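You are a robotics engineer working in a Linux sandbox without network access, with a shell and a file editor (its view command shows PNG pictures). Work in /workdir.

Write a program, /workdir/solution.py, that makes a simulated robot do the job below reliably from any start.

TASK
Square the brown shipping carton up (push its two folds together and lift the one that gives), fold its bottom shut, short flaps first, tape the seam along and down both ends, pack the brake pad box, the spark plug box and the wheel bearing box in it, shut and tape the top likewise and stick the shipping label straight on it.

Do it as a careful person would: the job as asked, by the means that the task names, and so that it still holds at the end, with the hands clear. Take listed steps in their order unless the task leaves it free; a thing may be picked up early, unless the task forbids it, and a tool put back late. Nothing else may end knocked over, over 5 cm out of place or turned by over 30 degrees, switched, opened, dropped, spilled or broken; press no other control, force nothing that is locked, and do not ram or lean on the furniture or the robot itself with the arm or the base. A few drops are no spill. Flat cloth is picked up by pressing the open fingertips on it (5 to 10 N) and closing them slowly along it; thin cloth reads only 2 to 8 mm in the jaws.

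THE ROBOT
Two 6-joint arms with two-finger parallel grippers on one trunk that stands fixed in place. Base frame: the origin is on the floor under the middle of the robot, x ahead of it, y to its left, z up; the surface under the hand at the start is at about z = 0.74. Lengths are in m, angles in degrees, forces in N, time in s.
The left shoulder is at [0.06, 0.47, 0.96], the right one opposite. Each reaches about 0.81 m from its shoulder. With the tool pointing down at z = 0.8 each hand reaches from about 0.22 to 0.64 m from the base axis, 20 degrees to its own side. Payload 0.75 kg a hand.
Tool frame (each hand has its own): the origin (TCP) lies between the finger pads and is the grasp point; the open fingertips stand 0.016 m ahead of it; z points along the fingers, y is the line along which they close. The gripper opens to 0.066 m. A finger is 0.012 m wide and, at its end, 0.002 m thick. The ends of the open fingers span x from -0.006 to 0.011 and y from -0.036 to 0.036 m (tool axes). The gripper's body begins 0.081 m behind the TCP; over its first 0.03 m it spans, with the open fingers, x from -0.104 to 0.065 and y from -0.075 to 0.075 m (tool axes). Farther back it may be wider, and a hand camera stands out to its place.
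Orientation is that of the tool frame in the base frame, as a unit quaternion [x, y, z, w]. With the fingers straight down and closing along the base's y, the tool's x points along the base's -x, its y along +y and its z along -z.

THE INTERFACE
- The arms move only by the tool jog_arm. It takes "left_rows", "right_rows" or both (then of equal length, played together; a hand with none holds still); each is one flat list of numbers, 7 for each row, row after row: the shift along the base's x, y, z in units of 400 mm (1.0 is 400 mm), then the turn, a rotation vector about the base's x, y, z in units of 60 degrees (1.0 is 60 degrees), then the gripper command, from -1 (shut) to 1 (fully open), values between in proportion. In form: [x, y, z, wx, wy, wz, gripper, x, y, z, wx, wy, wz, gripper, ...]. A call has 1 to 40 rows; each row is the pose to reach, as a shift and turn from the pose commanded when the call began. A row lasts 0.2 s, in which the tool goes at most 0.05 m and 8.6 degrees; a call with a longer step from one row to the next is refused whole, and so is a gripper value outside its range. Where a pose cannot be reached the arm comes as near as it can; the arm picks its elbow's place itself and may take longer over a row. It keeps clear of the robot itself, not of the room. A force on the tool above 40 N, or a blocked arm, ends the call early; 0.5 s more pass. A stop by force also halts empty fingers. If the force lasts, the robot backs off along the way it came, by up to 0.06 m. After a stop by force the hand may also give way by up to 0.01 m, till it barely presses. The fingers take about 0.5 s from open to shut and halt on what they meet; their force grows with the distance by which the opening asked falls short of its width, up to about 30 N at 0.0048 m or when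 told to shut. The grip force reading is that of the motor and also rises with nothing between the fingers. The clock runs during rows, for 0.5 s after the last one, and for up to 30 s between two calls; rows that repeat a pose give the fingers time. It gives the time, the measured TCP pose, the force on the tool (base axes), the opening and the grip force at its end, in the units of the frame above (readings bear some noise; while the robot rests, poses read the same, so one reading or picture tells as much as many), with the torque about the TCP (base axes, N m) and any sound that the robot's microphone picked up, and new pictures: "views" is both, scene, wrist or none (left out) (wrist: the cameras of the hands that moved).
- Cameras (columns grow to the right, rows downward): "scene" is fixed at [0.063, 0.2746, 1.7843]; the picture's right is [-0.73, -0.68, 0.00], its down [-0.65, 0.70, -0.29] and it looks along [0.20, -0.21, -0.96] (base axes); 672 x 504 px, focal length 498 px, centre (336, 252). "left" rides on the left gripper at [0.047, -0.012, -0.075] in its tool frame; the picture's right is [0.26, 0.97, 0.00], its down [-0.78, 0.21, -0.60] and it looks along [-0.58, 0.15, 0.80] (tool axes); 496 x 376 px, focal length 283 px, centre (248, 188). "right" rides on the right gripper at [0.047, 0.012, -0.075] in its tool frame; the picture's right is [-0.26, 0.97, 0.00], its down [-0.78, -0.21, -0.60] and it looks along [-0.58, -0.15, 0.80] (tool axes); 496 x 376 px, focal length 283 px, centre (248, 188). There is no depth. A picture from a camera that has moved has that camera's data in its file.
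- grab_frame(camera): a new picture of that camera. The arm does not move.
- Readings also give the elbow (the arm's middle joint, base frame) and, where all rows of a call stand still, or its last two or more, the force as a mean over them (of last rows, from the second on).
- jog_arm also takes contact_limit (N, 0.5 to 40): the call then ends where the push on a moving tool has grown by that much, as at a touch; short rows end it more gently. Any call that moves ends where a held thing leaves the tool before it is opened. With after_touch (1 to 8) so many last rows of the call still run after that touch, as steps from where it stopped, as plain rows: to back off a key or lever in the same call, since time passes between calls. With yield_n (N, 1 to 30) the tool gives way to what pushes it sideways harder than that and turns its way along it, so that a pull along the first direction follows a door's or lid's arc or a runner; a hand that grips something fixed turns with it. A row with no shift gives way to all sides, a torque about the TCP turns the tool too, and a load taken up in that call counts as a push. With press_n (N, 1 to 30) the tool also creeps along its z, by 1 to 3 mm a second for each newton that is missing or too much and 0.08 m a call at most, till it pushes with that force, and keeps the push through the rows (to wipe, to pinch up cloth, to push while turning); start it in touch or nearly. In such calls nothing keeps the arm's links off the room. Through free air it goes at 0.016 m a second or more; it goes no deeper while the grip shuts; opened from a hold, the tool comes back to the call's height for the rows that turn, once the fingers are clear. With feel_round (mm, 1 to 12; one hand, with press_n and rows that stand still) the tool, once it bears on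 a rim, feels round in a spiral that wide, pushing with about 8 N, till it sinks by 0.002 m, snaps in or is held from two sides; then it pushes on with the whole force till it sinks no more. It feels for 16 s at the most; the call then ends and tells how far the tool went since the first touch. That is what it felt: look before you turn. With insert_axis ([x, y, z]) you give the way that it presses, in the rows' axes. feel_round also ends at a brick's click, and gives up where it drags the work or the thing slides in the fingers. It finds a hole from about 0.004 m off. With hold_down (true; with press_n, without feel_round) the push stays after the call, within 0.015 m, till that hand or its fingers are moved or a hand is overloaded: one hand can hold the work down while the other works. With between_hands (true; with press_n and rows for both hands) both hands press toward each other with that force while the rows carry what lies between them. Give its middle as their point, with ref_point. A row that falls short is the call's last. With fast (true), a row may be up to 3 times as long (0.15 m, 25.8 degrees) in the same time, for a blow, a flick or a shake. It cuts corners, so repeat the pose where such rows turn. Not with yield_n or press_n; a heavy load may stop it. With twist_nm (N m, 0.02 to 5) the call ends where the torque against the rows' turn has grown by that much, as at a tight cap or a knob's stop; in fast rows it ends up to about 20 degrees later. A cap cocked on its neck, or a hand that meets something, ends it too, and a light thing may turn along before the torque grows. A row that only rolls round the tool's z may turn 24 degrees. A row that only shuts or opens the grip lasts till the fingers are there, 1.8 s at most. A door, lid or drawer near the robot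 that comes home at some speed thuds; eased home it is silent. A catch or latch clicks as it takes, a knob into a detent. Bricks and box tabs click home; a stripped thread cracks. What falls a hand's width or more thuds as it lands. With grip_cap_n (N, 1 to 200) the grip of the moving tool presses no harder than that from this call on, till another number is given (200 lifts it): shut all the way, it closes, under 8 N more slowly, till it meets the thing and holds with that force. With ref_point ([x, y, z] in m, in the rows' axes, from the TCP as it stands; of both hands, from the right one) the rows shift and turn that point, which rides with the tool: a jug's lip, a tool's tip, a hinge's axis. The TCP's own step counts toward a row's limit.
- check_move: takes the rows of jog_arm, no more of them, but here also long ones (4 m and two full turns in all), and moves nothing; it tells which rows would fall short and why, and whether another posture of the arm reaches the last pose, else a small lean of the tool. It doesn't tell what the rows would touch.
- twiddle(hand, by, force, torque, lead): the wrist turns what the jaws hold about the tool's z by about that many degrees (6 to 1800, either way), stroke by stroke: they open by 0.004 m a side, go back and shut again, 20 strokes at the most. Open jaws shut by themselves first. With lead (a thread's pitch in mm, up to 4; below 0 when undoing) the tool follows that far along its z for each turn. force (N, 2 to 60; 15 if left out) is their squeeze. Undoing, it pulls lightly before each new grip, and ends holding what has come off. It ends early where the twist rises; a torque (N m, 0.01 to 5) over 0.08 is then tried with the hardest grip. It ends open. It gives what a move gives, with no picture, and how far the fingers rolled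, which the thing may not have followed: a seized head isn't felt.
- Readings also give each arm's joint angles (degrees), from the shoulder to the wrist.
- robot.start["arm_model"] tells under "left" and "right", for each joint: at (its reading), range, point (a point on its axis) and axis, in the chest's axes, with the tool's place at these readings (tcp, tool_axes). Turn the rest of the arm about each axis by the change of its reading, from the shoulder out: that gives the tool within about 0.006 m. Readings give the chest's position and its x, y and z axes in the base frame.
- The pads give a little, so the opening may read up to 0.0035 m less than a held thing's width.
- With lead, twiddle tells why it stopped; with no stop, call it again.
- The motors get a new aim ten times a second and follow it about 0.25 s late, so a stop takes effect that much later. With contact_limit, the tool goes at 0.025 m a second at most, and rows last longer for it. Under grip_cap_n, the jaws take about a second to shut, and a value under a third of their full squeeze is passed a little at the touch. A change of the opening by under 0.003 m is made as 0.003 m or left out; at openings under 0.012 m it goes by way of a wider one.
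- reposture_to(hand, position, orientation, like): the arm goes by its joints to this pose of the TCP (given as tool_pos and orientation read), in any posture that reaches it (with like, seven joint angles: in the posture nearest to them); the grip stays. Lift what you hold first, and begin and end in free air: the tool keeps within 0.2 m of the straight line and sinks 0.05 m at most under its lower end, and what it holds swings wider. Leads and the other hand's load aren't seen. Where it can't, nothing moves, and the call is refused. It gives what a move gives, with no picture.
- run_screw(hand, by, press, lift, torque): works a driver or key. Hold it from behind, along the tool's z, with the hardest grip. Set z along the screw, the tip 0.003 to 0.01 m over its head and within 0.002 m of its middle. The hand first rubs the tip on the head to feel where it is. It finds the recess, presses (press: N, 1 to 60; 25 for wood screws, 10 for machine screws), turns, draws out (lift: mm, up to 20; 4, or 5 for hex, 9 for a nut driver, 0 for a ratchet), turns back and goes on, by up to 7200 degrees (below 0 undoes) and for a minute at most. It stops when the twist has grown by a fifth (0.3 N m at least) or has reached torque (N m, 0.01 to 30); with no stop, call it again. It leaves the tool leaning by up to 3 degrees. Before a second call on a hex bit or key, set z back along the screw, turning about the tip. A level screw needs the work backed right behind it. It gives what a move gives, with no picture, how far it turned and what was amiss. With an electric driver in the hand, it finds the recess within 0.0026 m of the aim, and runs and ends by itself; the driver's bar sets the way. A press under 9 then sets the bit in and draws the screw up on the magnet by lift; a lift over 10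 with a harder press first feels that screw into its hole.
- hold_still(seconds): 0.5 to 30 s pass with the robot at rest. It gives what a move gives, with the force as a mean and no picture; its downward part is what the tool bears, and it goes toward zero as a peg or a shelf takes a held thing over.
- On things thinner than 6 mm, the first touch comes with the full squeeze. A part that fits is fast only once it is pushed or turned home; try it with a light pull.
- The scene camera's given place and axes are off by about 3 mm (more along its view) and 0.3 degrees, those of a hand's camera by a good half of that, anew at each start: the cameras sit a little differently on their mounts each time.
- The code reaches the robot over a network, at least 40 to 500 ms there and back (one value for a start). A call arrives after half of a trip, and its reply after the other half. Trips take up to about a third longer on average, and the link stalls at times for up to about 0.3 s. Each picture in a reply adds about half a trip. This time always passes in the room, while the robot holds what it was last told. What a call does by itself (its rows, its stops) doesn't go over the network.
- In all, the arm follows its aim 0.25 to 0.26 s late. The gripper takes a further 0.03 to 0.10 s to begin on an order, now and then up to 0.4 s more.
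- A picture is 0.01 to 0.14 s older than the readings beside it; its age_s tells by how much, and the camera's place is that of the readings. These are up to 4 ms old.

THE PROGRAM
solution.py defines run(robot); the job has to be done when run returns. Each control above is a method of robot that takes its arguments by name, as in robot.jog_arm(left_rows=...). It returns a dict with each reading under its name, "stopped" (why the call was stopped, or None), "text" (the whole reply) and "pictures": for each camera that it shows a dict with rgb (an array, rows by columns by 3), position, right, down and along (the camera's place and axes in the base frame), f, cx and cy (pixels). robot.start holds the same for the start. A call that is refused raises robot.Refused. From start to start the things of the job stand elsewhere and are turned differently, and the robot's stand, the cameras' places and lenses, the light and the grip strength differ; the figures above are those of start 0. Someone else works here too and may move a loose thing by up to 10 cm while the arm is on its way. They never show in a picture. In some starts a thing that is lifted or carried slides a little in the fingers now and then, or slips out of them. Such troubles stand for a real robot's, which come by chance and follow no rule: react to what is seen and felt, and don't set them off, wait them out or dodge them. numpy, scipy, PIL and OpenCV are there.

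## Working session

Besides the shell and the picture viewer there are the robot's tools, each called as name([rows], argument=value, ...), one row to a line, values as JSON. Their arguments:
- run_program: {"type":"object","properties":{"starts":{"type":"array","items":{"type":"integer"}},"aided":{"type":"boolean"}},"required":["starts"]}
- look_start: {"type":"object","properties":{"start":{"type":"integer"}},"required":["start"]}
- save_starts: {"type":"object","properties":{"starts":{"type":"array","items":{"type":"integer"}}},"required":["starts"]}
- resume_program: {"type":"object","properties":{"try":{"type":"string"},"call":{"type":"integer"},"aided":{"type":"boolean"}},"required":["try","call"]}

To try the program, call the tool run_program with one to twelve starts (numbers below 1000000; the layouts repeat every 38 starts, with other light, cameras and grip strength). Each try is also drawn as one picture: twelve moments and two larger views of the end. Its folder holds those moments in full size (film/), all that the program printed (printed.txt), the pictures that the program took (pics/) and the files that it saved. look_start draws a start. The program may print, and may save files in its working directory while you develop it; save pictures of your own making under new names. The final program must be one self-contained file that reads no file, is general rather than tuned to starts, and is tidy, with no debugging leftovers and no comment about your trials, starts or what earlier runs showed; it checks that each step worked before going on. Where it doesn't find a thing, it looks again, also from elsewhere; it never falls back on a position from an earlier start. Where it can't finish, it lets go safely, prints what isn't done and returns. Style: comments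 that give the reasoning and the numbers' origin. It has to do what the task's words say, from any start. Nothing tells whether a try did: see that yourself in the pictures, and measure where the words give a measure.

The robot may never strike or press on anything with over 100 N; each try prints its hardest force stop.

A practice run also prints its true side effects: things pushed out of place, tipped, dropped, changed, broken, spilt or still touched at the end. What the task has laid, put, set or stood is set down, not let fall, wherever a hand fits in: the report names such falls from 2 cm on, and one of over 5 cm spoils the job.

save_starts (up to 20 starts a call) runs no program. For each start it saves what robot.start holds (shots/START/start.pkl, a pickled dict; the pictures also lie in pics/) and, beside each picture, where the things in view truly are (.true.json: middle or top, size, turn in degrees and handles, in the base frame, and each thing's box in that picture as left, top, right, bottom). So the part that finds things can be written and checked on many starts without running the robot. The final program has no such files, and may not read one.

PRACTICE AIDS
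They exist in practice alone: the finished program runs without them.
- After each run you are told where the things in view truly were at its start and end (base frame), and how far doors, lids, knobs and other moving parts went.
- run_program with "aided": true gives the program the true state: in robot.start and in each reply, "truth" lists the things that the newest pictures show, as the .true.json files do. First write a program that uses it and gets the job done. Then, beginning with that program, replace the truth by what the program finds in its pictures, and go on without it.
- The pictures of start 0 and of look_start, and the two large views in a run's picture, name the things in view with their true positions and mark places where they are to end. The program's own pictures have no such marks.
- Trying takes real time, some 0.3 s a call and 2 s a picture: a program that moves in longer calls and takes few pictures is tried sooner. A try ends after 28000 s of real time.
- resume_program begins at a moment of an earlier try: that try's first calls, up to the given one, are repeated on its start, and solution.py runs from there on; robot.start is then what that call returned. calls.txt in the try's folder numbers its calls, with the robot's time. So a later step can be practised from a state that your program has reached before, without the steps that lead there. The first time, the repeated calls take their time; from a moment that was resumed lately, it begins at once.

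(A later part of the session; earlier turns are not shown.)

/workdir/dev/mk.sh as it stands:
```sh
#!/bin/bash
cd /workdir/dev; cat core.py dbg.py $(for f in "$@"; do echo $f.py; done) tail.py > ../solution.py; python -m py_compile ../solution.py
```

```bash
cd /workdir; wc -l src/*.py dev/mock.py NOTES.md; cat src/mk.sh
```

```text
   38 src/dbg.py
   46 src/dbg_eyes.py
  375 src/p1_arms.py
  105 src/p2_things.py
  251 src/p3_eyes.py
  644 src/p4_job.py
  109 dev/mock.py
   70 NOTES.md
 1638 total
#!/bin/bash
# mk.sh main.py : debug build
cd /workdir/src; cat p1_arms.py dbg.py p2_things.py $(ls p3_*.py 2>/dev/null) p4_job.py dbg_eyes.py "$@" > ../solution.py; python -m py_compile ../solution.py
```

```bash
cd /workdir; cat src/p1_arms.py
```

```text
import functools
import math
import re

import cv2
import numpy as np
from scipy import ndimage, optimize
from scipy.spatial.transform import Rotation

X, Y, Z = np.eye(3)
TABLE = 0.74
OPEN = 0.066


class Trouble(Exception):
    """A step did not go as it should."""


class Halted(Trouble):
    """The robot ended a move early."""


# ------------------------------------------------------------------ geometry

def unit(v):
    return np.asarray(v, float) / np.linalg.norm(v)


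def rot(axis, degrees):
    return Rotation.from_rotvec(unit(axis) * math.radians(degrees)).as_matrix()


def sin(degrees):
    return math.sin(math.radians(degrees))


def cos(degrees):
    return math.cos(math.radians(degrees))


def heading(degrees):
    return np.array([cos(degrees), sin(degrees), 0.0])


def azimuth(v):
    return math.degrees(math.atan2(v[1], v[0]))


def wrap(degrees, period=360.0):
    return (degrees + period / 2) % period - period / 2


def turn_between(a, b):
    """Rotation vector, in degrees, that takes orientation a to b."""
    return np.degrees(Rotation.from_matrix(b @ a.T).as_rotvec())


def turned(axes, by):
    return Rotation.from_rotvec(np.radians(by)).as_matrix() @ axes


DOWN = np.diag([-1.0, 1.0, -1.0])
TIP = np.array([0.0, 0.0, 0.0155])      # the ends of the shut fingers, in the tool frame


def tilt(toward, lean, roll=0.0):
    """Fingers leaning off straight down so that they point toward an azimuth.
    Roll 0: jaws side by side, camera underneath; +-90: one jaw over the other."""
    return rot(Z, toward) @ rot(Y, -lean) @ DOWN @ rot(Z, roll)


def at(point, axes, offset=TIP):
    """The tool pose that puts a point of the tool at a place."""
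    return np.asarray(point, float) - axes @ offset, axes


def jaw(axes, toward, back=0.0, opening=OPEN):
    """The tool-frame place of the end of that open finger which lies toward a direction;
    with back, of a point that far up its outer face, which slopes by 24 degrees."""
    return np.array([0, (opening / 2 + 0.445 * back) * np.sign(axes[:, 1] @ toward), TIP[2] - back])


# ------------------------------------------------------------------ the arms

# Link lengths and joint ranges as robot.start["arm_model"] gives them.
UPPER, FORE, HAND, ELBOW_OFFSET = 0.3059, 0.300, 0.1998, 11.31
REACH = UPPER + FORE - 0.013        # of the wrist, short of a straight elbow
JOINT_RANGE = np.array([[-175, 175], [-104, 70], [2, 178], [-175, 175], [-105, 126], [-175, 175]])
# How far each joint stays behind its command by friction (degrees) and how far it gives
# (degrees per N m). These and the weights in Arm.sag are fitted to the joints' readings.
FRICTION = np.array([0.27, 0.50, 0.42, 0.11, 0.11, 0.28])
SOFTNESS = np.array([0.82, 0.30, 0.30, 0.75, 0.30, 2.0])


def joint_room(q):
    return np.minimum(q - JOINT_RANGE[:, 0], JOINT_RANGE[:, 1] - q).min()


class Arm:
    """One arm's readings, and a model of it that tells which command brings the tool to a pose
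    with a given push. The joints are so soft (up to 6 mm for each newton) that a push is best
    made by adding the joints' give to the command."""

    def __init__(self, name, reading):
        self.name = name
        self.side = 1 if name == 'left' else -1
        self.shoulder = np.array([0.06, 0.47 * self.side, 0.96])
        self.read(reading)
        self.grip = self.width
        self.slack = np.zeros(6)
        self.push = np.zeros(3)         # the force that the tool is to exert,
        self.contact = TIP              # at this point of the tool
        self.load, self.load_at = 0.0, np.zeros(3)
        self.holding = None
        self.learn()

    def read(self, reading):
        self.pos = np.array(reading[self.name + '_tool_pos'], float)
        self.axes = Rotation.from_quat(reading[self.name + '_orientation']).as_matrix()
        self.force = np.array(reading[self.name + '_wrist_force'], float)
        self.width = reading[self.name + '_width']
        q = np.delete(reading[self.name + '_joint angles'], 2).astype(float)
        q[[0, 3, 5]] *= -self.side      # the left arm counts its rolling joints the other way
        self.joints = self.inverse(self.pos, self.axes, q)

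    def point(self):
        return self.pos + self.axes @ self.contact

    def lag(self):
        """How far the contact point stays behind its aim."""
        return self.aim[0] + self.aim[1] @ self.contact - self.point()

    def forward(self, q):
        waist = rot(Z, q[0])
        fore = waist @ rot(Y, q[1] + q[2])
        axes = fore @ rot(Z, q[3]) @ rot(Y, q[4]) @ rot(Z, q[5])
        elbow = self.shoulder + UPPER * (waist @ rot(Y, q[1] + ELBOW_OFFSET))[:, 2]
        return elbow + FORE * fore[:, 2] + HAND * axes[:, 2], axes

    def inverse(self, pos, axes, near=None):
        w = pos - HAND * axes[:, 2] - self.shoulder
        d = min(np.linalg.norm(w), UPPER + FORE - 1e-6)
        waist = azimuth(w)
        pitch = math.degrees(math.atan2(math.hypot(w[0], w[1]), w[2]))
        upper = pitch - math.degrees(math.acos((UPPER ** 2 + d * d - FORE ** 2) / (2 * UPPER * d)))
        fore = pitch + math.degrees(math.acos((FORE ** 2 + d * d - UPPER ** 2) / (2 * FORE * d)))
        m = (rot(Z, waist) @ rot(Y, fore)).T @ axes
        wrist = np.degrees([math.atan2(m[1, 2], m[0, 2]), math.acos(np.clip(m[2, 2], -1, 1)),
                            math.atan2(m[2, 1], -m[2, 0])])
        if near is not None:            # the wrist reaches each orientation in two ways
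            both = [near[3:] + wrap(c - near[3:]) for c in (wrist, wrist * [1, -1, 1] + [180, 0, 180])]
            wrist = min(both, key=lambda c: np.abs(c - near[3:]).sum())
        return np.r_[waist, upper - ELBOW_OFFSET, fore - upper + ELBOW_OFFSET, wrist]

    def within_reach(self, pos, axes, *rest):
        """The same place, with the hand leaning as far as it takes for the wrist to get there."""
        for _ in range(100):
            wrist = pos - HAND * axes[:, 2] - self.shoulder
            if np.linalg.norm(wrist) <= REACH:
                break
            axes = rot(np.cross(axes[:, 2], wrist), 0.5) @ axes
        return (pos, axes, *rest)

    def posture(self, poses):
        """The joint angles for the first of these poses from which the arm can follow them all,
        and the room in degrees that is left to the joints' ends on the way."""
        q = self.inverse(*poses[0][:2])
        choices = []
        for first in (q, np.r_[q[:3], wrap(q[3:] * [1, -1, 1] + [180, 0, 180])]):
            now, room = first, np.inf
            for pose in poses:
                now = self.inverse(*pose[:2], now)
                room = min(room, joint_room(now))
            choices.append((first, room))
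        return min(choices, key=lambda c: abs(c[0][3]) + 50 * max(0, 8 - c[1]))

    def sag(self, q):
        """Degrees to add to each joint to make up for the arm's weight."""
        upper, fore, roll, bend = q[1] + ELBOW_OFFSET, q[1] + q[2], q[3], q[4]
        elbow, wrist = UPPER * sin(upper), FORE * sin(fore)
        hand = HAND * (sin(fore) * cos(bend) + cos(fore) * cos(roll) * sin(bend))
        return np.array([0, -2.9 * elbow - 1.8 * wrist - 1.3 * hand, -1.8 * wrist - 1.0 * hand,
                         2.5 * HAND * sin(fore) * sin(roll) * sin(bend),
                         -1.6 * HAND * (cos(fore) * sin(bend) + sin(fore) * cos(roll) * cos(bend)), 0])

    def levers(self, q, offset):
        """Metres that a point of the tool moves for a radian of each joint."""
        places = np.array([pos + axes @ offset for pos, axes in map(self.forward, q + 0.01 * np.eye(7, 6, -1))])
        return (places[1:] - places[0]) / math.radians(0.01)

    def give(self):
        """Metres that the contact point gives for each newton, as a matrix."""
        levers = self.levers(self.joints, self.contact)
        return levers.T @ np.diag(np.radians(SOFTNESS)) @ levers

    def lead(self, q, slack, push):
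        """The command under which the joints come to rest at q."""
        q = q + self.sag(q) + slack
        if push.any():
            q = q + SOFTNESS * (self.levers(q, self.contact) @ push)
        if self.load:
            q = q + SOFTNESS * self.levers(q, self.load_at)[:, 2] * self.load
        return self.forward(q)

    def follow(self, pos, axes, before):
        """The joint angles for the next pose of a path. With the wrist nearly straight, its two rolling
        joints would whirl against each other, and the robot gives up. One can stand in for the other
        there, so they are kept slow and off their ends at the cost of a slight turn of the hand."""
        q = self.inverse(pos, axes, before)
        pace, limit = 8 + abs(q[4]), 172 - 30 / (1 + abs(q[4]))
        roll = np.clip(q[3], before[3] - pace, before[3] + pace)
        last = q[5] + (q[3] - roll) * cos(q[4])
        roll = np.clip(roll + (last - np.clip(last, -limit, limit)) * cos(q[4]), -limit, limit)
        eased = np.r_[q[:3], roll, q[4] * cos(q[3] - roll), np.clip(q[5] + (q[3] - roll) * cos(q[4]), -limit, limit)]
        eased = np.clip(eased, *(JOINT_RANGE + [2, -2]).T)
        if not np.allclose(eased, q): CLIPS.append((self.name, np.round(q), np.round(eased)))  # DEBUG
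        return q if np.allclose(eased, q) else self.shift_to(pos, eased)

    def steps(self, path):
        """Commands for a dense path of (pos, axes, opening, push)."""
        before, slack, out = self.inverse(*self.aim, self.joints), self.slack, []
        for pos, axes, grip, push in path:
            q = self.follow(pos, axes, before)
            slack = np.clip(slack + 15 * (q - before), -FRICTION, FRICTION)
            before = q
            out.append((*self.lead(q, slack, push), grip, push, slack, self.forward(q)))
        return out

    def shift_to(self, pos, q):
        """Bring the tool to a place by the shoulder and elbow alone, keeping off their ends."""
        now = q.copy()
        for _ in range(4):
            levers = self.levers(now, np.zeros(3))[:3]
            now[:3] += np.degrees(np.linalg.solve(levers @ levers.T + 0.002 * np.eye(3), levers @ (pos - self.forward(now)[0])))
            now = np.clip(now, np.minimum(q, JOINT_RANGE[:, 0] + 20), np.maximum(q, JOINT_RANGE[:, 1] - 20))
        return now

    def way_to(self, pos, q):
        """Poses that take the tool to a place in a straight line while the wrist's joints turn
        evenly to those of q. Unlike an even turn of the tool, this can pass a straight wrist."""
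        start = self.inverse(*self.aim, self.joints)
        count = math.ceil(max(np.abs(q - start).sum() / 9, np.linalg.norm(pos - self.aim[0]) / 0.04, 1))
        return [self.forward(self.shift_to(self.aim[0] + f * (pos - self.aim[0]), start + f * (q - start)))
                for f in np.arange(1, count + 1) / count]

    def learn(self):
        """In free air, whatever is left between aim and reading is an error in the estimate of
        the robot's command, from which all rows count."""
        self.command = self.lead(self.joints, self.slack, self.push)
        self.aim = (self.pos, self.axes)

    def rebase(self):
        """After a stop the robot takes the measured pose as its command."""
        self.command = self.aim = (self.pos, self.axes)
        self.push = np.zeros(3)
        self.slack = np.clip(-self.sag(self.joints), -FRICTION, FRICTION)


class Rig:
    """Moves both arms along waypoints (pos, axes, opening, push); None keeps a value."""

    def __init__(self, robot):
        self.robot = robot
        self.left, self.right = self.arms = Arm('left', robot.start), Arm('right', robot.start)
        self.heard = []
        self.time = robot.start['time_s']  # DEBUG

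    def note(self, reading):
        for arm in self.arms:
            arm.read(reading)
        self.heard += re.findall(r'\w+', ' '.join(re.findall(r'heard: (.*)', reading['text'])))
        self.time = reading['time_s']  # DEBUG
        remark(reading)  # DEBUG

    def move(self, paths, speed=0.15, turn=35.0, touching=False, wait=0, **options):
        paths = {a: [w] if isinstance(w, tuple) else list(w) for a, w in paths.items()}
        dense = {a: [] for a in paths}
        now = {a: (*a.aim, a.grip, a.push) for a in paths}
        for i in range(max(map(len, paths.values()))):
            goal = {a: tuple(old if new is None else np.asarray(new, float)
                             for old, new in zip(now[a], (*w[min(i, len(w) - 1)], None, None, None)))
                    for a, w in paths.items()}
            turns = {a: turn_between(now[a][1], goal[a][1]) for a in paths}
            seconds = max(max(np.linalg.norm(goal[a][0] - now[a][0]) / speed, np.linalg.norm(turns[a]) / turn,
                              np.linalg.norm(goal[a][3] - now[a][3]) / 15) for a in paths)
            count = max(1, math.ceil(seconds / 0.2 - 1e-6))
            for a in paths:
                for f in np.arange(1, count + 1) / count:
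                    pos, grip, push = (now[a][k] + f * (goal[a][k] - now[a][k]) for k in (0, 2, 3))
                    dense[a].append(a.within_reach(pos, turned(now[a][1], f * turns[a]), grip, push))
            now = goal
        self.play({a: a.steps(dense[a] + dense[a][-1:] * wait) for a in paths}, options)
        if not touching:
            for a in paths:
                a.learn()

    def play(self, wanted, options, patience=4):
        clips()  # DEBUG
        steps, last = {a: [] for a in wanted}, {a: a.command for a in wanted}
        for row in zip(*wanted.values()):       # a row may be 0.05 m and 8.6 degrees long
            row = dict(zip(wanted, row))
            turns = {a: turn_between(last[a][1], row[a][1]) for a in row}
            count = max(math.ceil(max(np.linalg.norm(row[a][0] - last[a][0]) / 0.049,
                                      np.linalg.norm(turns[a]) / 8.5, 0.1)) for a in row)
            for a in row:
                steps[a] += [(last[a][0] + f * (row[a][0] - last[a][0]), turned(last[a][1], f * turns[a]), *row[a][2:])
                             for f in np.arange(1, count + 1) / count]
            last = row
        total, first = len(next(iter(steps.values()))), 0
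        while first < total:
            end = first + 1                     # a call takes 40 rows, and turns of under 180 degrees
            while end < min(total, first + 40) and all(
                    np.linalg.norm(turn_between(a.command[1], steps[a][end][1])) < 170 for a in steps):
                end += 1
            rows = {a.name + '_rows': [float(x) for pos, axes, grip, *_ in steps[a][first:end]
                                       for x in (*(pos - a.command[0]) / 0.4, *turn_between(a.command[1], axes) / 60,
                                                 np.clip(2 * grip / OPEN - 1, -1, 1))] for a in steps}
            reading = self.robot.jog_arm(**rows, **options)
            self.note(reading)
            short = re.search(r'(left|right) hand out of reach.*?row (\d+).*', reading['text'])
            if short:
                end = first + int(short.group(2))
            for a in steps:
                pos, axes, a.grip, a.push, a.slack, a.aim = steps[a][end - 1]
                a.command = (pos, axes)
            if reading['stopped']:
                for a in steps:
                    a.rebase()
                why = str(reading['stopped'])
                if 'left the tool' not in why or any(a.holding and a.name + ' hand' in why for a in steps):
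                    raise Halted(why)
                row = first + int(re.search(r'row (\d+)', why).group(1)) - 1        # nothing was meant to be held
                return self.play({a: steps[a][min(row, total - 1):] for a in steps}, options, patience)
            if short:                           # that ended the call; the rows after it may well be reached
                getattr(self, short.group(1)).learn()
                if not patience:
                    raise Halted(short.group())
                return self.play({a: steps[a][end:] for a in steps}, options, patience - 1)
            first = end

    def travel(self, goals):
        """Go through free air to the first of each arm's poses, in a posture that suits them all."""
        goals = {a: [a.within_reach(*pose) for pose in ([g] if isinstance(g, tuple) else g)] for a, g in goals.items()}
        postures = {a: a.posture(g)[0] for a, g in goals.items()}
        self.move({a: [(*pose, *g[0][2:3]) for pose in a.way_to(g[0][0], postures[a])] for a, g in goals.items()},
                  speed=0.25, turn=42)
        for a, q in postures.items():
            if abs(q[4]) > 15 and abs(a.joints[3] - q[3]) > 90:     # the wrist went round the other way
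                print('REPOSTURE', a.name, np.round(a.joints), np.round(q))  # DEBUG
                self.note(self.robot.reposture_to(
                    hand=a.name, position=a.command[0].tolist(), orientation=Rotation.from_matrix(a.command[1]).as_quat().tolist(),
                    like=np.insert(q * [-a.side, 1, 1, -a.side, 1, -a.side], 2, 0).tolist()))
                a.learn()

    def place(self, paths, within=0.0012, **options):
        """Move through free air, and correct until the readings are on the last waypoint."""
        self.move(paths, **options)
        goals = {a: (w if isinstance(w, tuple) else w[-1])[:2] for a, w in paths.items()}
        for _ in range(3):
            off = {a: g for a, g in goals.items() if np.linalg.norm(g[0] - a.pos) > within}
            if off:
                self.move(off)
        if any(np.linalg.norm(g[0] - a.pos) > 0.01 for a, g in goals.items()):
            raise Halted('a hand does not get to its place')

    def grip(self, arm, opening, newtons=200):
        self.move({arm: (None, None, opening)}, touching=True, wait=6 if newtons < 200 else 4, grip_cap_n=newtons)

    def wait(self, seconds):
        self.note(self.robot.hold_still(seconds=seconds))

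    def look(self, camera='scene'):
        reading = self.robot.grab_frame(camera=camera)
        self.last = reading  # DEBUG
        return reading['pictures'][camera]
```

```bash
cd /workdir; cat src/p2_things.py src/p3_eyes.py
```

```text
# ------------------------------------------------------------------ the things

# The carton, measured in pictures: half the distances between its hinges, the height of its
# walls, the depth of its flaps and the thickness of its board.
HALF_LONG, HALF_WIDE, WALL, FLAP, BOARD = 0.120, 0.085, 0.101, 0.086, 0.004
# Heights of the long flaps' hinges while it stands on its open top flaps, and on its shut bottom.
BOTTOM_UP, UPRIGHT = TABLE + FLAP + WALL + 0.0005, TABLE + WALL + 0.002
FLOOR = TABLE + 2 * BOARD
BOXES = {'brake pad box': (0.082, 0.052, 0.030), 'spark plug box': (0.088, 0.044, 0.024),
         'wheel bearing box': (0.054, 0.054, 0.024)}
FLAT_SPAN, FLAT_DEPTH = HALF_LONG + HALF_WIDE, WALL / 2 + FLAP     # half its size while it lies flat
LABEL, FEEDER, FEEDER_BEHIND = (0.114, 0.076), (0.118, 0.120, 0.075), 0.026
# The tape gun lies on its side plate. Its frame: x from the handle to the head, z up.
GUN_MIDDLE = TABLE + 0.029
GUN_GRIP, GUN_ROLLER, GUN_WEIGHT = np.array([-0.042, -0.017, -0.002]), np.array([0.1415, -0.0485, 0]), 3.3
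GUN_HUB, HUB_RADIUS, ROLLER_RADIUS, TAPE_WIDTH = (0.037, 0.008), 0.037, 0.012, 0.048


class Spot:
    """Where a thing stands: its middle and the azimuth of its length. Called with distances
    along it and across it and a height, it gives that point."""

    def __init__(self, centre, yaw):
        self.centre, self.yaw = np.array([centre[0], centre[1], 0.0]), yaw
        self.u, self.v = heading(yaw), heading(yaw + 90)

    def __call__(self, along, across, height):
        return self.centre + along * self.u + across * self.v + height * Z

    def __repr__(self):  # DEBUG
        return f'({self.centre[0]:.4f},{self.centre[1]:.4f},{self.yaw:.1f})'  # DEBUG

    def moved(self, along, across=0.0, turn=0.0):
        return Spot(self(along, across, 0), self.yaw + turn)

    def toward(self, other, share):
        return Spot(self.centre + share * (other.centre - self.centre), self.yaw + share * (other.yaw - self.yaw))

    def facing(self, yaw, period=180):
        """The same place, named by that one of its equal turns which is nearest to yaw."""
        return Spot(self.centre, yaw + wrap(self.yaw - yaw, period))


def on_flap(carton, out, hinge, angle, radius, gap=BOARD):
    """A point just outside the flap on the side toward out, and the flap's normal there.
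    The angle counts inward from upright. The short flaps hinge one board lower."""
    short = abs(out @ carton.u) > 0.5
    normal = sin(angle) * Z + cos(angle) * out
    point = carton(0, 0, hinge - BOARD * short) + (HALF_LONG if short else HALF_WIDE) * out
    return point + radius * (cos(angle) * Z - sin(angle) * out) + gap * normal, normal


def corners(x, y, z):
    return np.array(np.meshgrid(x, y, z)).reshape(3, -1).T


def hand_shape(opening):
    """Points on the hand, in the tool frame: the tapering fingers, their rail, the motor and
    the two lumps beside it."""
    fingers = [corners([-0.006 - 0.25 * b, 0.002, 0.009 + 0.25 * b], np.outer([-1, 1], [opening / 2, opening / 2 + 0.003 + 0.42 * b]),
                       [TIP[2] - b]) for b in np.linspace(0, 0.07, 6)]
    return np.vstack(fingers + [corners([-0.025, 0, 0.025], np.linspace(-0.075, 0.075, 7), [-0.081, -0.106]),
                                corners([-0.104, -0.082, -0.06], [-0.021, 0.021], [-0.105, -0.135]),
                                corners([0.037, 0.062], [-0.025, 0, 0.025], [-0.065, -0.088]),
                                corners([-0.032, 0.032], [-0.032, 0.032], [-0.14, -0.18, -0.225])])


class Block:
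    """A box-shaped obstacle."""

    def __init__(self, spot, length, width, top, foot=TABLE):
        self.middle = spot(0, 0, (top + foot) / 2)
        self.axes = np.c_[spot.u, spot.v, Z]
        self.half = np.array([length, width, top - foot]) / 2

    def distance(self, points):
        """From the nearest of these points; below zero inside."""
        beyond = np.abs((points - self.middle) @ self.axes) - self.half
        return (np.linalg.norm(np.maximum(beyond, 0), axis=-1) + np.minimum(beyond.max(axis=-1), 0)).min()


# The robot's own platform ends at x = 0.16 and z = 0.83, and the robot keeps its hands 21 mm off it.
PLATFORM = Block(Spot((-0.119, 0), 0), 0.6, 1.6, 0.845)


def blocks(name, spot):
    """The room that a thing takes up."""
    if name in BOXES:
        return [Block(spot, *BOXES[name][:2], TABLE + BOXES[name][2])]
    if name == 'label':
        return [Block(spot, *LABEL, TABLE + FEEDER[2], TABLE + FEEDER[2] - 0.002),
                Block(spot.moved(FEEDER_BEHIND), *FEEDER[:2], TABLE + FEEDER[2])]
    top = 2 * GUN_MIDDLE - TABLE
    return [Block(spot.moved(-0.089, -0.017), 0.128, 0.024, GUN_MIDDLE + 0.013), Block(spot.moved(0.12, -0.03), 0.07, 0.066, top)] + [
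        Block(spot.moved(*GUN_HUB, turn), 0.104, 0.058, top) for turn in (0, 60, 120)]


def clearance(points, obstacles):
    return min(block.distance(points) for block in obstacles)


def hand_points(pos, axes, opening=OPEN, *_):
    return pos + hand_shape(opening) @ axes.T


# ------------------------------------------------------------------ seeing

# Colours as the logarithms of red over green, blue over green and green, less those of the green
# table. That takes out the light and each camera's cast. Read off pictures of the things.
TONES = {'table': [(0, 0, 0), (0, 0, -0.8)], 'card': [(0.43, -0.08, -0.15), (0.42, -0.06, -0.8)], 'tape': [(0.63, -0.36, -0.3)],
         'red': [(1.15, 0.14, -0.8), (0.7, 0.2, -0.2)], 'yellow': [(0.36, -0.95, 0.3), (0.28, -0.5, 0.2)],
         'blue': [(-0.3, 0.8, -0.5), (0.0, 0.55, -0.1)], 'white': [(0.21, 0.24, 0.5)], 'dark': [(0.2, 0.28, -0.8)]}
BOX_COLOURS = {'brake pad box': 'red', 'spark plug box': 'yellow', 'wheel bearing box': 'blue'}


class View:
    """A picture, sorted by colour, with its camera."""

    def __init__(self, picture):
        self.eye = np.array(picture['position'], float)
        self.axes = np.array([picture[k] for k in ('right', 'down', 'along')], float)
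        self.focal, self.middle = picture['f'], np.array([picture['cx'], picture['cy']]) - 0.5
        logs = np.log(cv2.GaussianBlur(np.asarray(picture['rgb'], np.float32), (0, 0), 0.7) + 4)
        tone = np.dstack([logs[..., 0] - logs[..., 1], logs[..., 2] - logs[..., 1], logs[..., 1]])
        sample = tone[::4, ::4].reshape(-1, 3)
        sample = sample[sample[:, 2] > 3.6]
        green = sample[:, 0] + 0.5 * sample[:, 1] + 0.5 * np.abs(sample[:, 1] - sample[:, 0] + 0.16)
        table = np.median(sample[green < np.percentile(green, 12)], axis=0)
        for _ in range(2):
            table = np.median(sample[np.linalg.norm(sample[:, :2] - table[:2], axis=1) < 0.12], axis=0)
        self.tone = tone - table
        self.rgb = np.asarray(picture['rgb'])  # DEBUG
        self.unlike = {name: np.min([np.linalg.norm((self.tone - t) * [1, 1, 0.25], axis=2) for t in tones], axis=0)
                       for name, tones in TONES.items()}

    def mask(self, *names):
        """For each pixel, from 0 to 1, how far it has one of these colours rather than another."""
        own = np.min([self.unlike[n] for n in names], axis=0)
        other = np.min([d for n, d in self.unlike.items() if n not in names], axis=0)
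        return np.clip(0.5 + (other - own) / 0.3, 0, 1).astype(np.float32)

    def pixels(self, points):
        seen = (points - self.eye) @ self.axes.T
        return self.middle + self.focal * seen[..., :2] / np.maximum(seen[..., 2:], 0.01)

    def sample(self, mask, points):
        return lookup(mask, self.pixels(points))

    def plan(self, mask, spot, along, across, height):
        """The mask as seen from straight above, on a grid of distances from a spot."""
        return self.sample(mask, spot(0, 0, height) + np.multiply.outer(along, spot.u)[:, None] + np.multiply.outer(across, spot.v))

    def search(self, parts, turns):
        """The spot at which a thing matches best, and how well, from 0 to 1. Each part is a mask,
        the height at which it lies, and a function that tells whether a place is on it or in the
        margin round it (1 and -1)."""
        step, origin = 0.005, Spot((0, 0), 0)
        xs, ys = np.arange(0.1, 0.85, step), np.arange(-0.7, 0.7, step)
        plans = [self.plan(mask, origin, xs, ys, height) for mask, height, _ in parts]
        x, y = np.mgrid[-56:57, -56:57] * step
        best = -np.inf, None
        for yaw in turns:
            score = 0
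            for plan, (_, _, shape) in zip(plans, parts):
                kernel = shape(x * cos(yaw) + y * sin(yaw), y * cos(yaw) - x * sin(yaw))
                kernel = (kernel > 0) / np.sum(kernel > 0) - (kernel < 0) / max(np.sum(kernel < 0), 1)
                score = score + cv2.filter2D(plan, -1, kernel, borderType=cv2.BORDER_CONSTANT) / len(parts)
            i, j = np.unravel_index(score.argmax(), score.shape)
            best = max(best, (score[i, j], Spot((xs[i], ys[j]), yaw)), key=lambda b: b[0])
        return best[::-1]

    def outline(self, bodies):
        """Points on the outline of convex bodies, each given by its corners: the two corners
        that a point lies between, how far along, and the outward normal in the picture."""
        cover, rows, first = np.zeros(self.tone.shape[:2], np.float32), [], 0
        for body in bodies:
            seen = self.pixels(body)
            hull = cv2.convexHull(seen.astype(np.float32), returnPoints=False)[:, 0]
            cv2.fillConvexPoly(cover, np.int32(np.clip(seen[hull], -2000, 2000) * 16), 1, shift=4)
            for a, b in zip(hull, np.roll(hull, 1)):
                run = seen[b] - seen[a]
                count = min(int(np.linalg.norm(run) / 2.5), 40)
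                for share in (np.arange(count) + 0.5) / max(count, 1):
                    normal = unit([run[1], -run[0]])
                    normal *= np.sign(normal @ (seen[a] - seen.mean(axis=0)))
                    rows.append((first + a, first + b, share, *normal, *(seen[a] + share * run + 2 * normal)))
            first += len(body)
        rows = np.array(rows).reshape(-1, 7)
        rows = rows[lookup(1 - cover, rows[:, 5:]) > 0.5]
        return rows[:, 0].astype(int), rows[:, 1].astype(int), rows[:, 2:3], rows[:, 3:5]

    def fit(self, mask, bodies, guess, spread, reach=0.02):
        """Shift the figures of bodies(*figures) till the outline lies on the mask's edges. Spread is
        how far each figure may be off; reach, in m, how far edges are sought at first. Gives the
        figures and the share of the outline that was found where it should be."""
        figures, guess, spread = np.array(guess, float), np.array(guess, float), np.array(spread, float)
        scale = self.focal / np.linalg.norm(np.vstack(bodies(*figures)).mean(axis=0) - self.eye)
        for window in np.geomspace(max(reach * scale, 3), 2.5, 6):
            a, b, share, normals = self.outline(bodies(*figures))
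            if len(a) < 10:
                return figures, 0.0

            def places(figures):
                points = np.vstack(bodies(*figures))
                return self.pixels(points[a] + share * (points[b] - points[a]))

            offsets, now = np.arange(-window - 2, window + 2.1, 0.25), places(figures)
            profile = lookup(mask, now[:, None] + offsets[:, None] * normals[:, None])
            step = ndimage.correlate1d(profile, np.r_[np.linspace(0, 1, 8), 0, np.linspace(-1, 0, 8)] / 4, axis=1)[:, 8:-8]
            found = offsets[8:-8][(step - 0.25 * np.abs(offsets[8:-8]) / window).argmax(axis=1)]
            good = step.max(axis=1) > 0.4
            edges = now + found[:, None] * normals

            def misses(figures):
                return np.r_[((places(figures) - edges) * normals).sum(axis=1)[good], (figures - guess) / spread]

            figures = optimize.least_squares(misses, figures, x_scale=spread, loss='cauchy', f_scale=window / 3, max_nfev=8).x
        return figures, np.sum(np.abs(misses(figures)[:-len(figures)]) < 1.5) / len(a)


def lookup(image, pixels):
    return ndimage.map_coordinates(image, np.moveaxis(pixels[..., ::-1], -1, 0), order=1)


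def oblong(length, width, margin, along=0.0, across=0.0):
    def shape(x, y):
        beyond = np.maximum(np.abs(x - along) - length / 2, np.abs(y - across) - width / 2)
        return 2 * (beyond < 0) - 1 * (beyond < margin)
    return shape


def ring(inner, outer):
    def shape(x, y):
        radius = np.hypot(x - GUN_HUB[0], y - GUN_HUB[1])
        return 1 * ((radius >= inner) & (radius < outer))
    return shape


def cuboid(spot, length, width, foot, top):
    return spot.centre + corners([-length / 2, length / 2], [-width / 2, width / 2], [foot, top]) @ rot(Z, spot.yaw).T


def lying_bodies(x, y, yaw, corner):
    """The carton on its side. The spot is the middle of the wall that lies on the table."""
    spot, rise = Spot((x, y), yaw), 2 * HALF_WIDE * (cos(corner) * X + sin(corner) * Z)
    base = corners([-HALF_LONG, HALF_LONG], [-FLAT_DEPTH, FLAT_DEPTH], [TABLE + BOARD])
    base[:, 0] += np.sign(base[:, 0]) * max(BOARD * sin(corner), 0.001)
    return [spot.centre + np.vstack([base - BOARD * sin(corner) * Z, base + rise + BOARD * sin(corner) * Z]) @ rot(Z, yaw).T]


def carton_bodies(spot, corner, hinge, short, long):
    """The four walls down to the table, and the upper flaps at their angles from upright."""
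    side, end = spot.u, heading(spot.yaw + corner)
    bodies = []
    for out, half, run, length, angle, top in ((side, HALF_LONG, end, HALF_WIDE, short, hinge - BOARD),
                                               (end, HALF_WIDE, side, HALF_LONG, long, hinge)):
        for sign in (-1, 1):
            crease = spot(0, 0, top) + sign * (half + BOARD) * out + np.outer([-1, 1], (length + 0.002) * run)
            bodies += [np.vstack([crease, crease + (TABLE - top) * Z]),
                       np.vstack([crease, crease + FLAP * (cos(angle) * Z - sin(angle) * sign * out)])]
    return bodies


def gun_bodies(x, y, yaw, rise=0.0):
    """The red parts of the gun: its handle and the hub of its roll."""
    spot = Spot((x, y), yaw)
    hub = np.array([spot(GUN_HUB[0] + HUB_RADIUS * cos(a), GUN_HUB[1] + HUB_RADIUS * sin(a), 0.796) for a in range(0, 360, 20)])
    return [cuboid(spot.moved(-0.089, -0.017), 0.128, 0.022, GUN_MIDDLE - 0.014, GUN_MIDDLE + 0.014) + rise * Z, hub + rise * Z]


def find_lying(view):
    """The carton on its side, the angle between its walls, and how much of its outline fits."""
    card, best = view.mask('card'), (None, None, -1)
    for corner in (2, 30, 60, 90, 115):
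        rise, run = 2 * HALF_WIDE * sin(corner), 2 * HALF_WIDE * cos(corner)
        shape = oblong(2 * HALF_LONG + abs(run), 2 * FLAT_DEPTH, 0.025, run / 2)
        spot, _ = view.search([(card, TABLE + BOARD + rise / 2, shape)], range(-132, -47, 6))
        (x, y, yaw, found), share = view.fit(card, lying_bodies, (*spot.centre[:2], spot.yaw, corner), (0.03, 0.03, 10, 1 + corner / 4), 0.03)
        best = max(best, (Spot((x, y), yaw), max(found, 2), share), key=lambda b: b[2])
        if share > 0.82:
            break
    keep(view, lying_bodies(*best[0].centre[:2], best[0].yaw, best[1]))  # DEBUG
    return best


def find_standing(view, near, hinge, flaps):
    """The standing carton, the angle between its walls, and how much of its outline fits."""
    card, best = view.mask('card', 'tape'), (None, None, -1)

    def bodies(x, y, yaw, corner, long):
        return carton_bodies(Spot((x, y), yaw), corner, hinge, flaps[0], long)

    for along, across, turn in [(0, 0, 0), (0, 0, -20), (0, 0, 20), (0.05, 0, 0), (-0.05, 0, 0), (0, 0.05, 0), (0, -0.05, 0), (0, 0, -45), (0, 0, 45), (0, 0, 90)]:
        start = near.moved(along, across, turn)
        (x, y, yaw, corner, _), share = view.fit(card, bodies, (*start.centre[:2], start.yaw, 90, flaps[1]), (0.04, 0.04, 15, 12, 3), 0.04)
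        best = max(best, (Spot((x, y), yaw), corner, share), key=lambda b: b[2])
        if best[2] > 0.8:
            break
    view.fitted = carton_bodies(best[0], best[1], hinge, *flaps)  # DEBUG
    return best


def find_roller(view, spot, height):
    """How far the tape round the gun's roller lies from where it should hang."""
    def bodies(along, across):
        return [cuboid(spot.moved(along, across), 2 * ROLLER_RADIUS, TAPE_WIDTH, height - 0.008, height + 0.008)]

    tape = view.mask('tape')
    (along, across), share = max((view.fit(tape, bodies, (0, v), (0.012, 0.02), 0.015) for v in (0, -0.02, 0.02)), key=lambda f: f[1])
    print('roller', round(along, 4), round(across, 4), round(share, 2))  # DEBUG
    keep(view, bodies(along, across))  # DEBUG
    if share < 0.35:
        raise Trouble("the gun's roller is not where it should be")
    return along * spot.u + across * spot.v


def find_gun(view):
    red = view.mask('red')
    spot, match = view.search([(red, GUN_MIDDLE + 0.01, oblong(0.128, 0.026, 0.015, -0.089, -0.017)), (red, 0.796, ring(0, 0.035)),
                               (view.mask('tape'), 0.796, ring(0.041, 0.055))], range(-180, 180, 8))
    (x, y, yaw), share = view.fit(red, gun_bodies, (*spot.centre[:2], spot.yaw), (0.02, 0.02, 10), 0.012)
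    return Spot((x, y), yaw), share * (match > 0.4)


def find_box(view, name):
    length, width, height = BOXES[name]
    own, printed = view.mask(BOX_COLOURS[name]), view.mask(BOX_COLOURS[name], 'white')
    spot, match = view.search([(own, TABLE + height, oblong(length, width, 0)), (printed, TABLE + height, oblong(length, width, 0.015)),
                               (view.mask('table'), TABLE + height, lambda x, y: 1 * (oblong(length, width, 0.02)(x, y) < 0))],
                              range(-90, 90, 10))
    (x, y, yaw), share = view.fit(printed, lambda x, y, yaw: [cuboid(Spot((x, y), yaw), length, width, TABLE, TABLE + height)],
                                  (*spot.centre[:2], spot.yaw), (0.02, 0.02, 15), 0.012)
    return Spot((x, y), yaw), share * (match > 0.4)


def find_label(view):
    """Its yaw points from the end that stands out over the feeder to the other."""
    top, white = TABLE + FEEDER[2], view.mask('white')
    spot, match = view.search([(white, top, oblong(*LABEL, 0.02)), (view.mask('dark', 'white'), top, oblong(*FEEDER[:2], 0.03, FEEDER_BEHIND))],
                              range(-180, 180, 8))
    (x, y, yaw), share = view.fit(white, lambda x, y, yaw: [cuboid(Spot((x, y), yaw), *LABEL, top, top)],
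                                  (*spot.centre[:2], spot.yaw), (0.02, 0.02, 10), 0.012)
    return Spot((x, y), yaw), share * (match > 0.4)


def find_thing(view, name):
    return find_gun(view) if name == 'gun' else find_label(view) if name == 'label' else find_box(view, name)


def find_table_edge(view):
    """The table's front edge runs along y."""
    xs = np.arange(0.1, 0.45, 0.002)
    green = view.plan(view.mask('table'), Spot((0, 0), 0), xs, np.arange(-0.55, 0.55, 0.005), TABLE).mean(axis=1)
    return xs[3 + (green[6:] - green[:-6]).argmax()]
```

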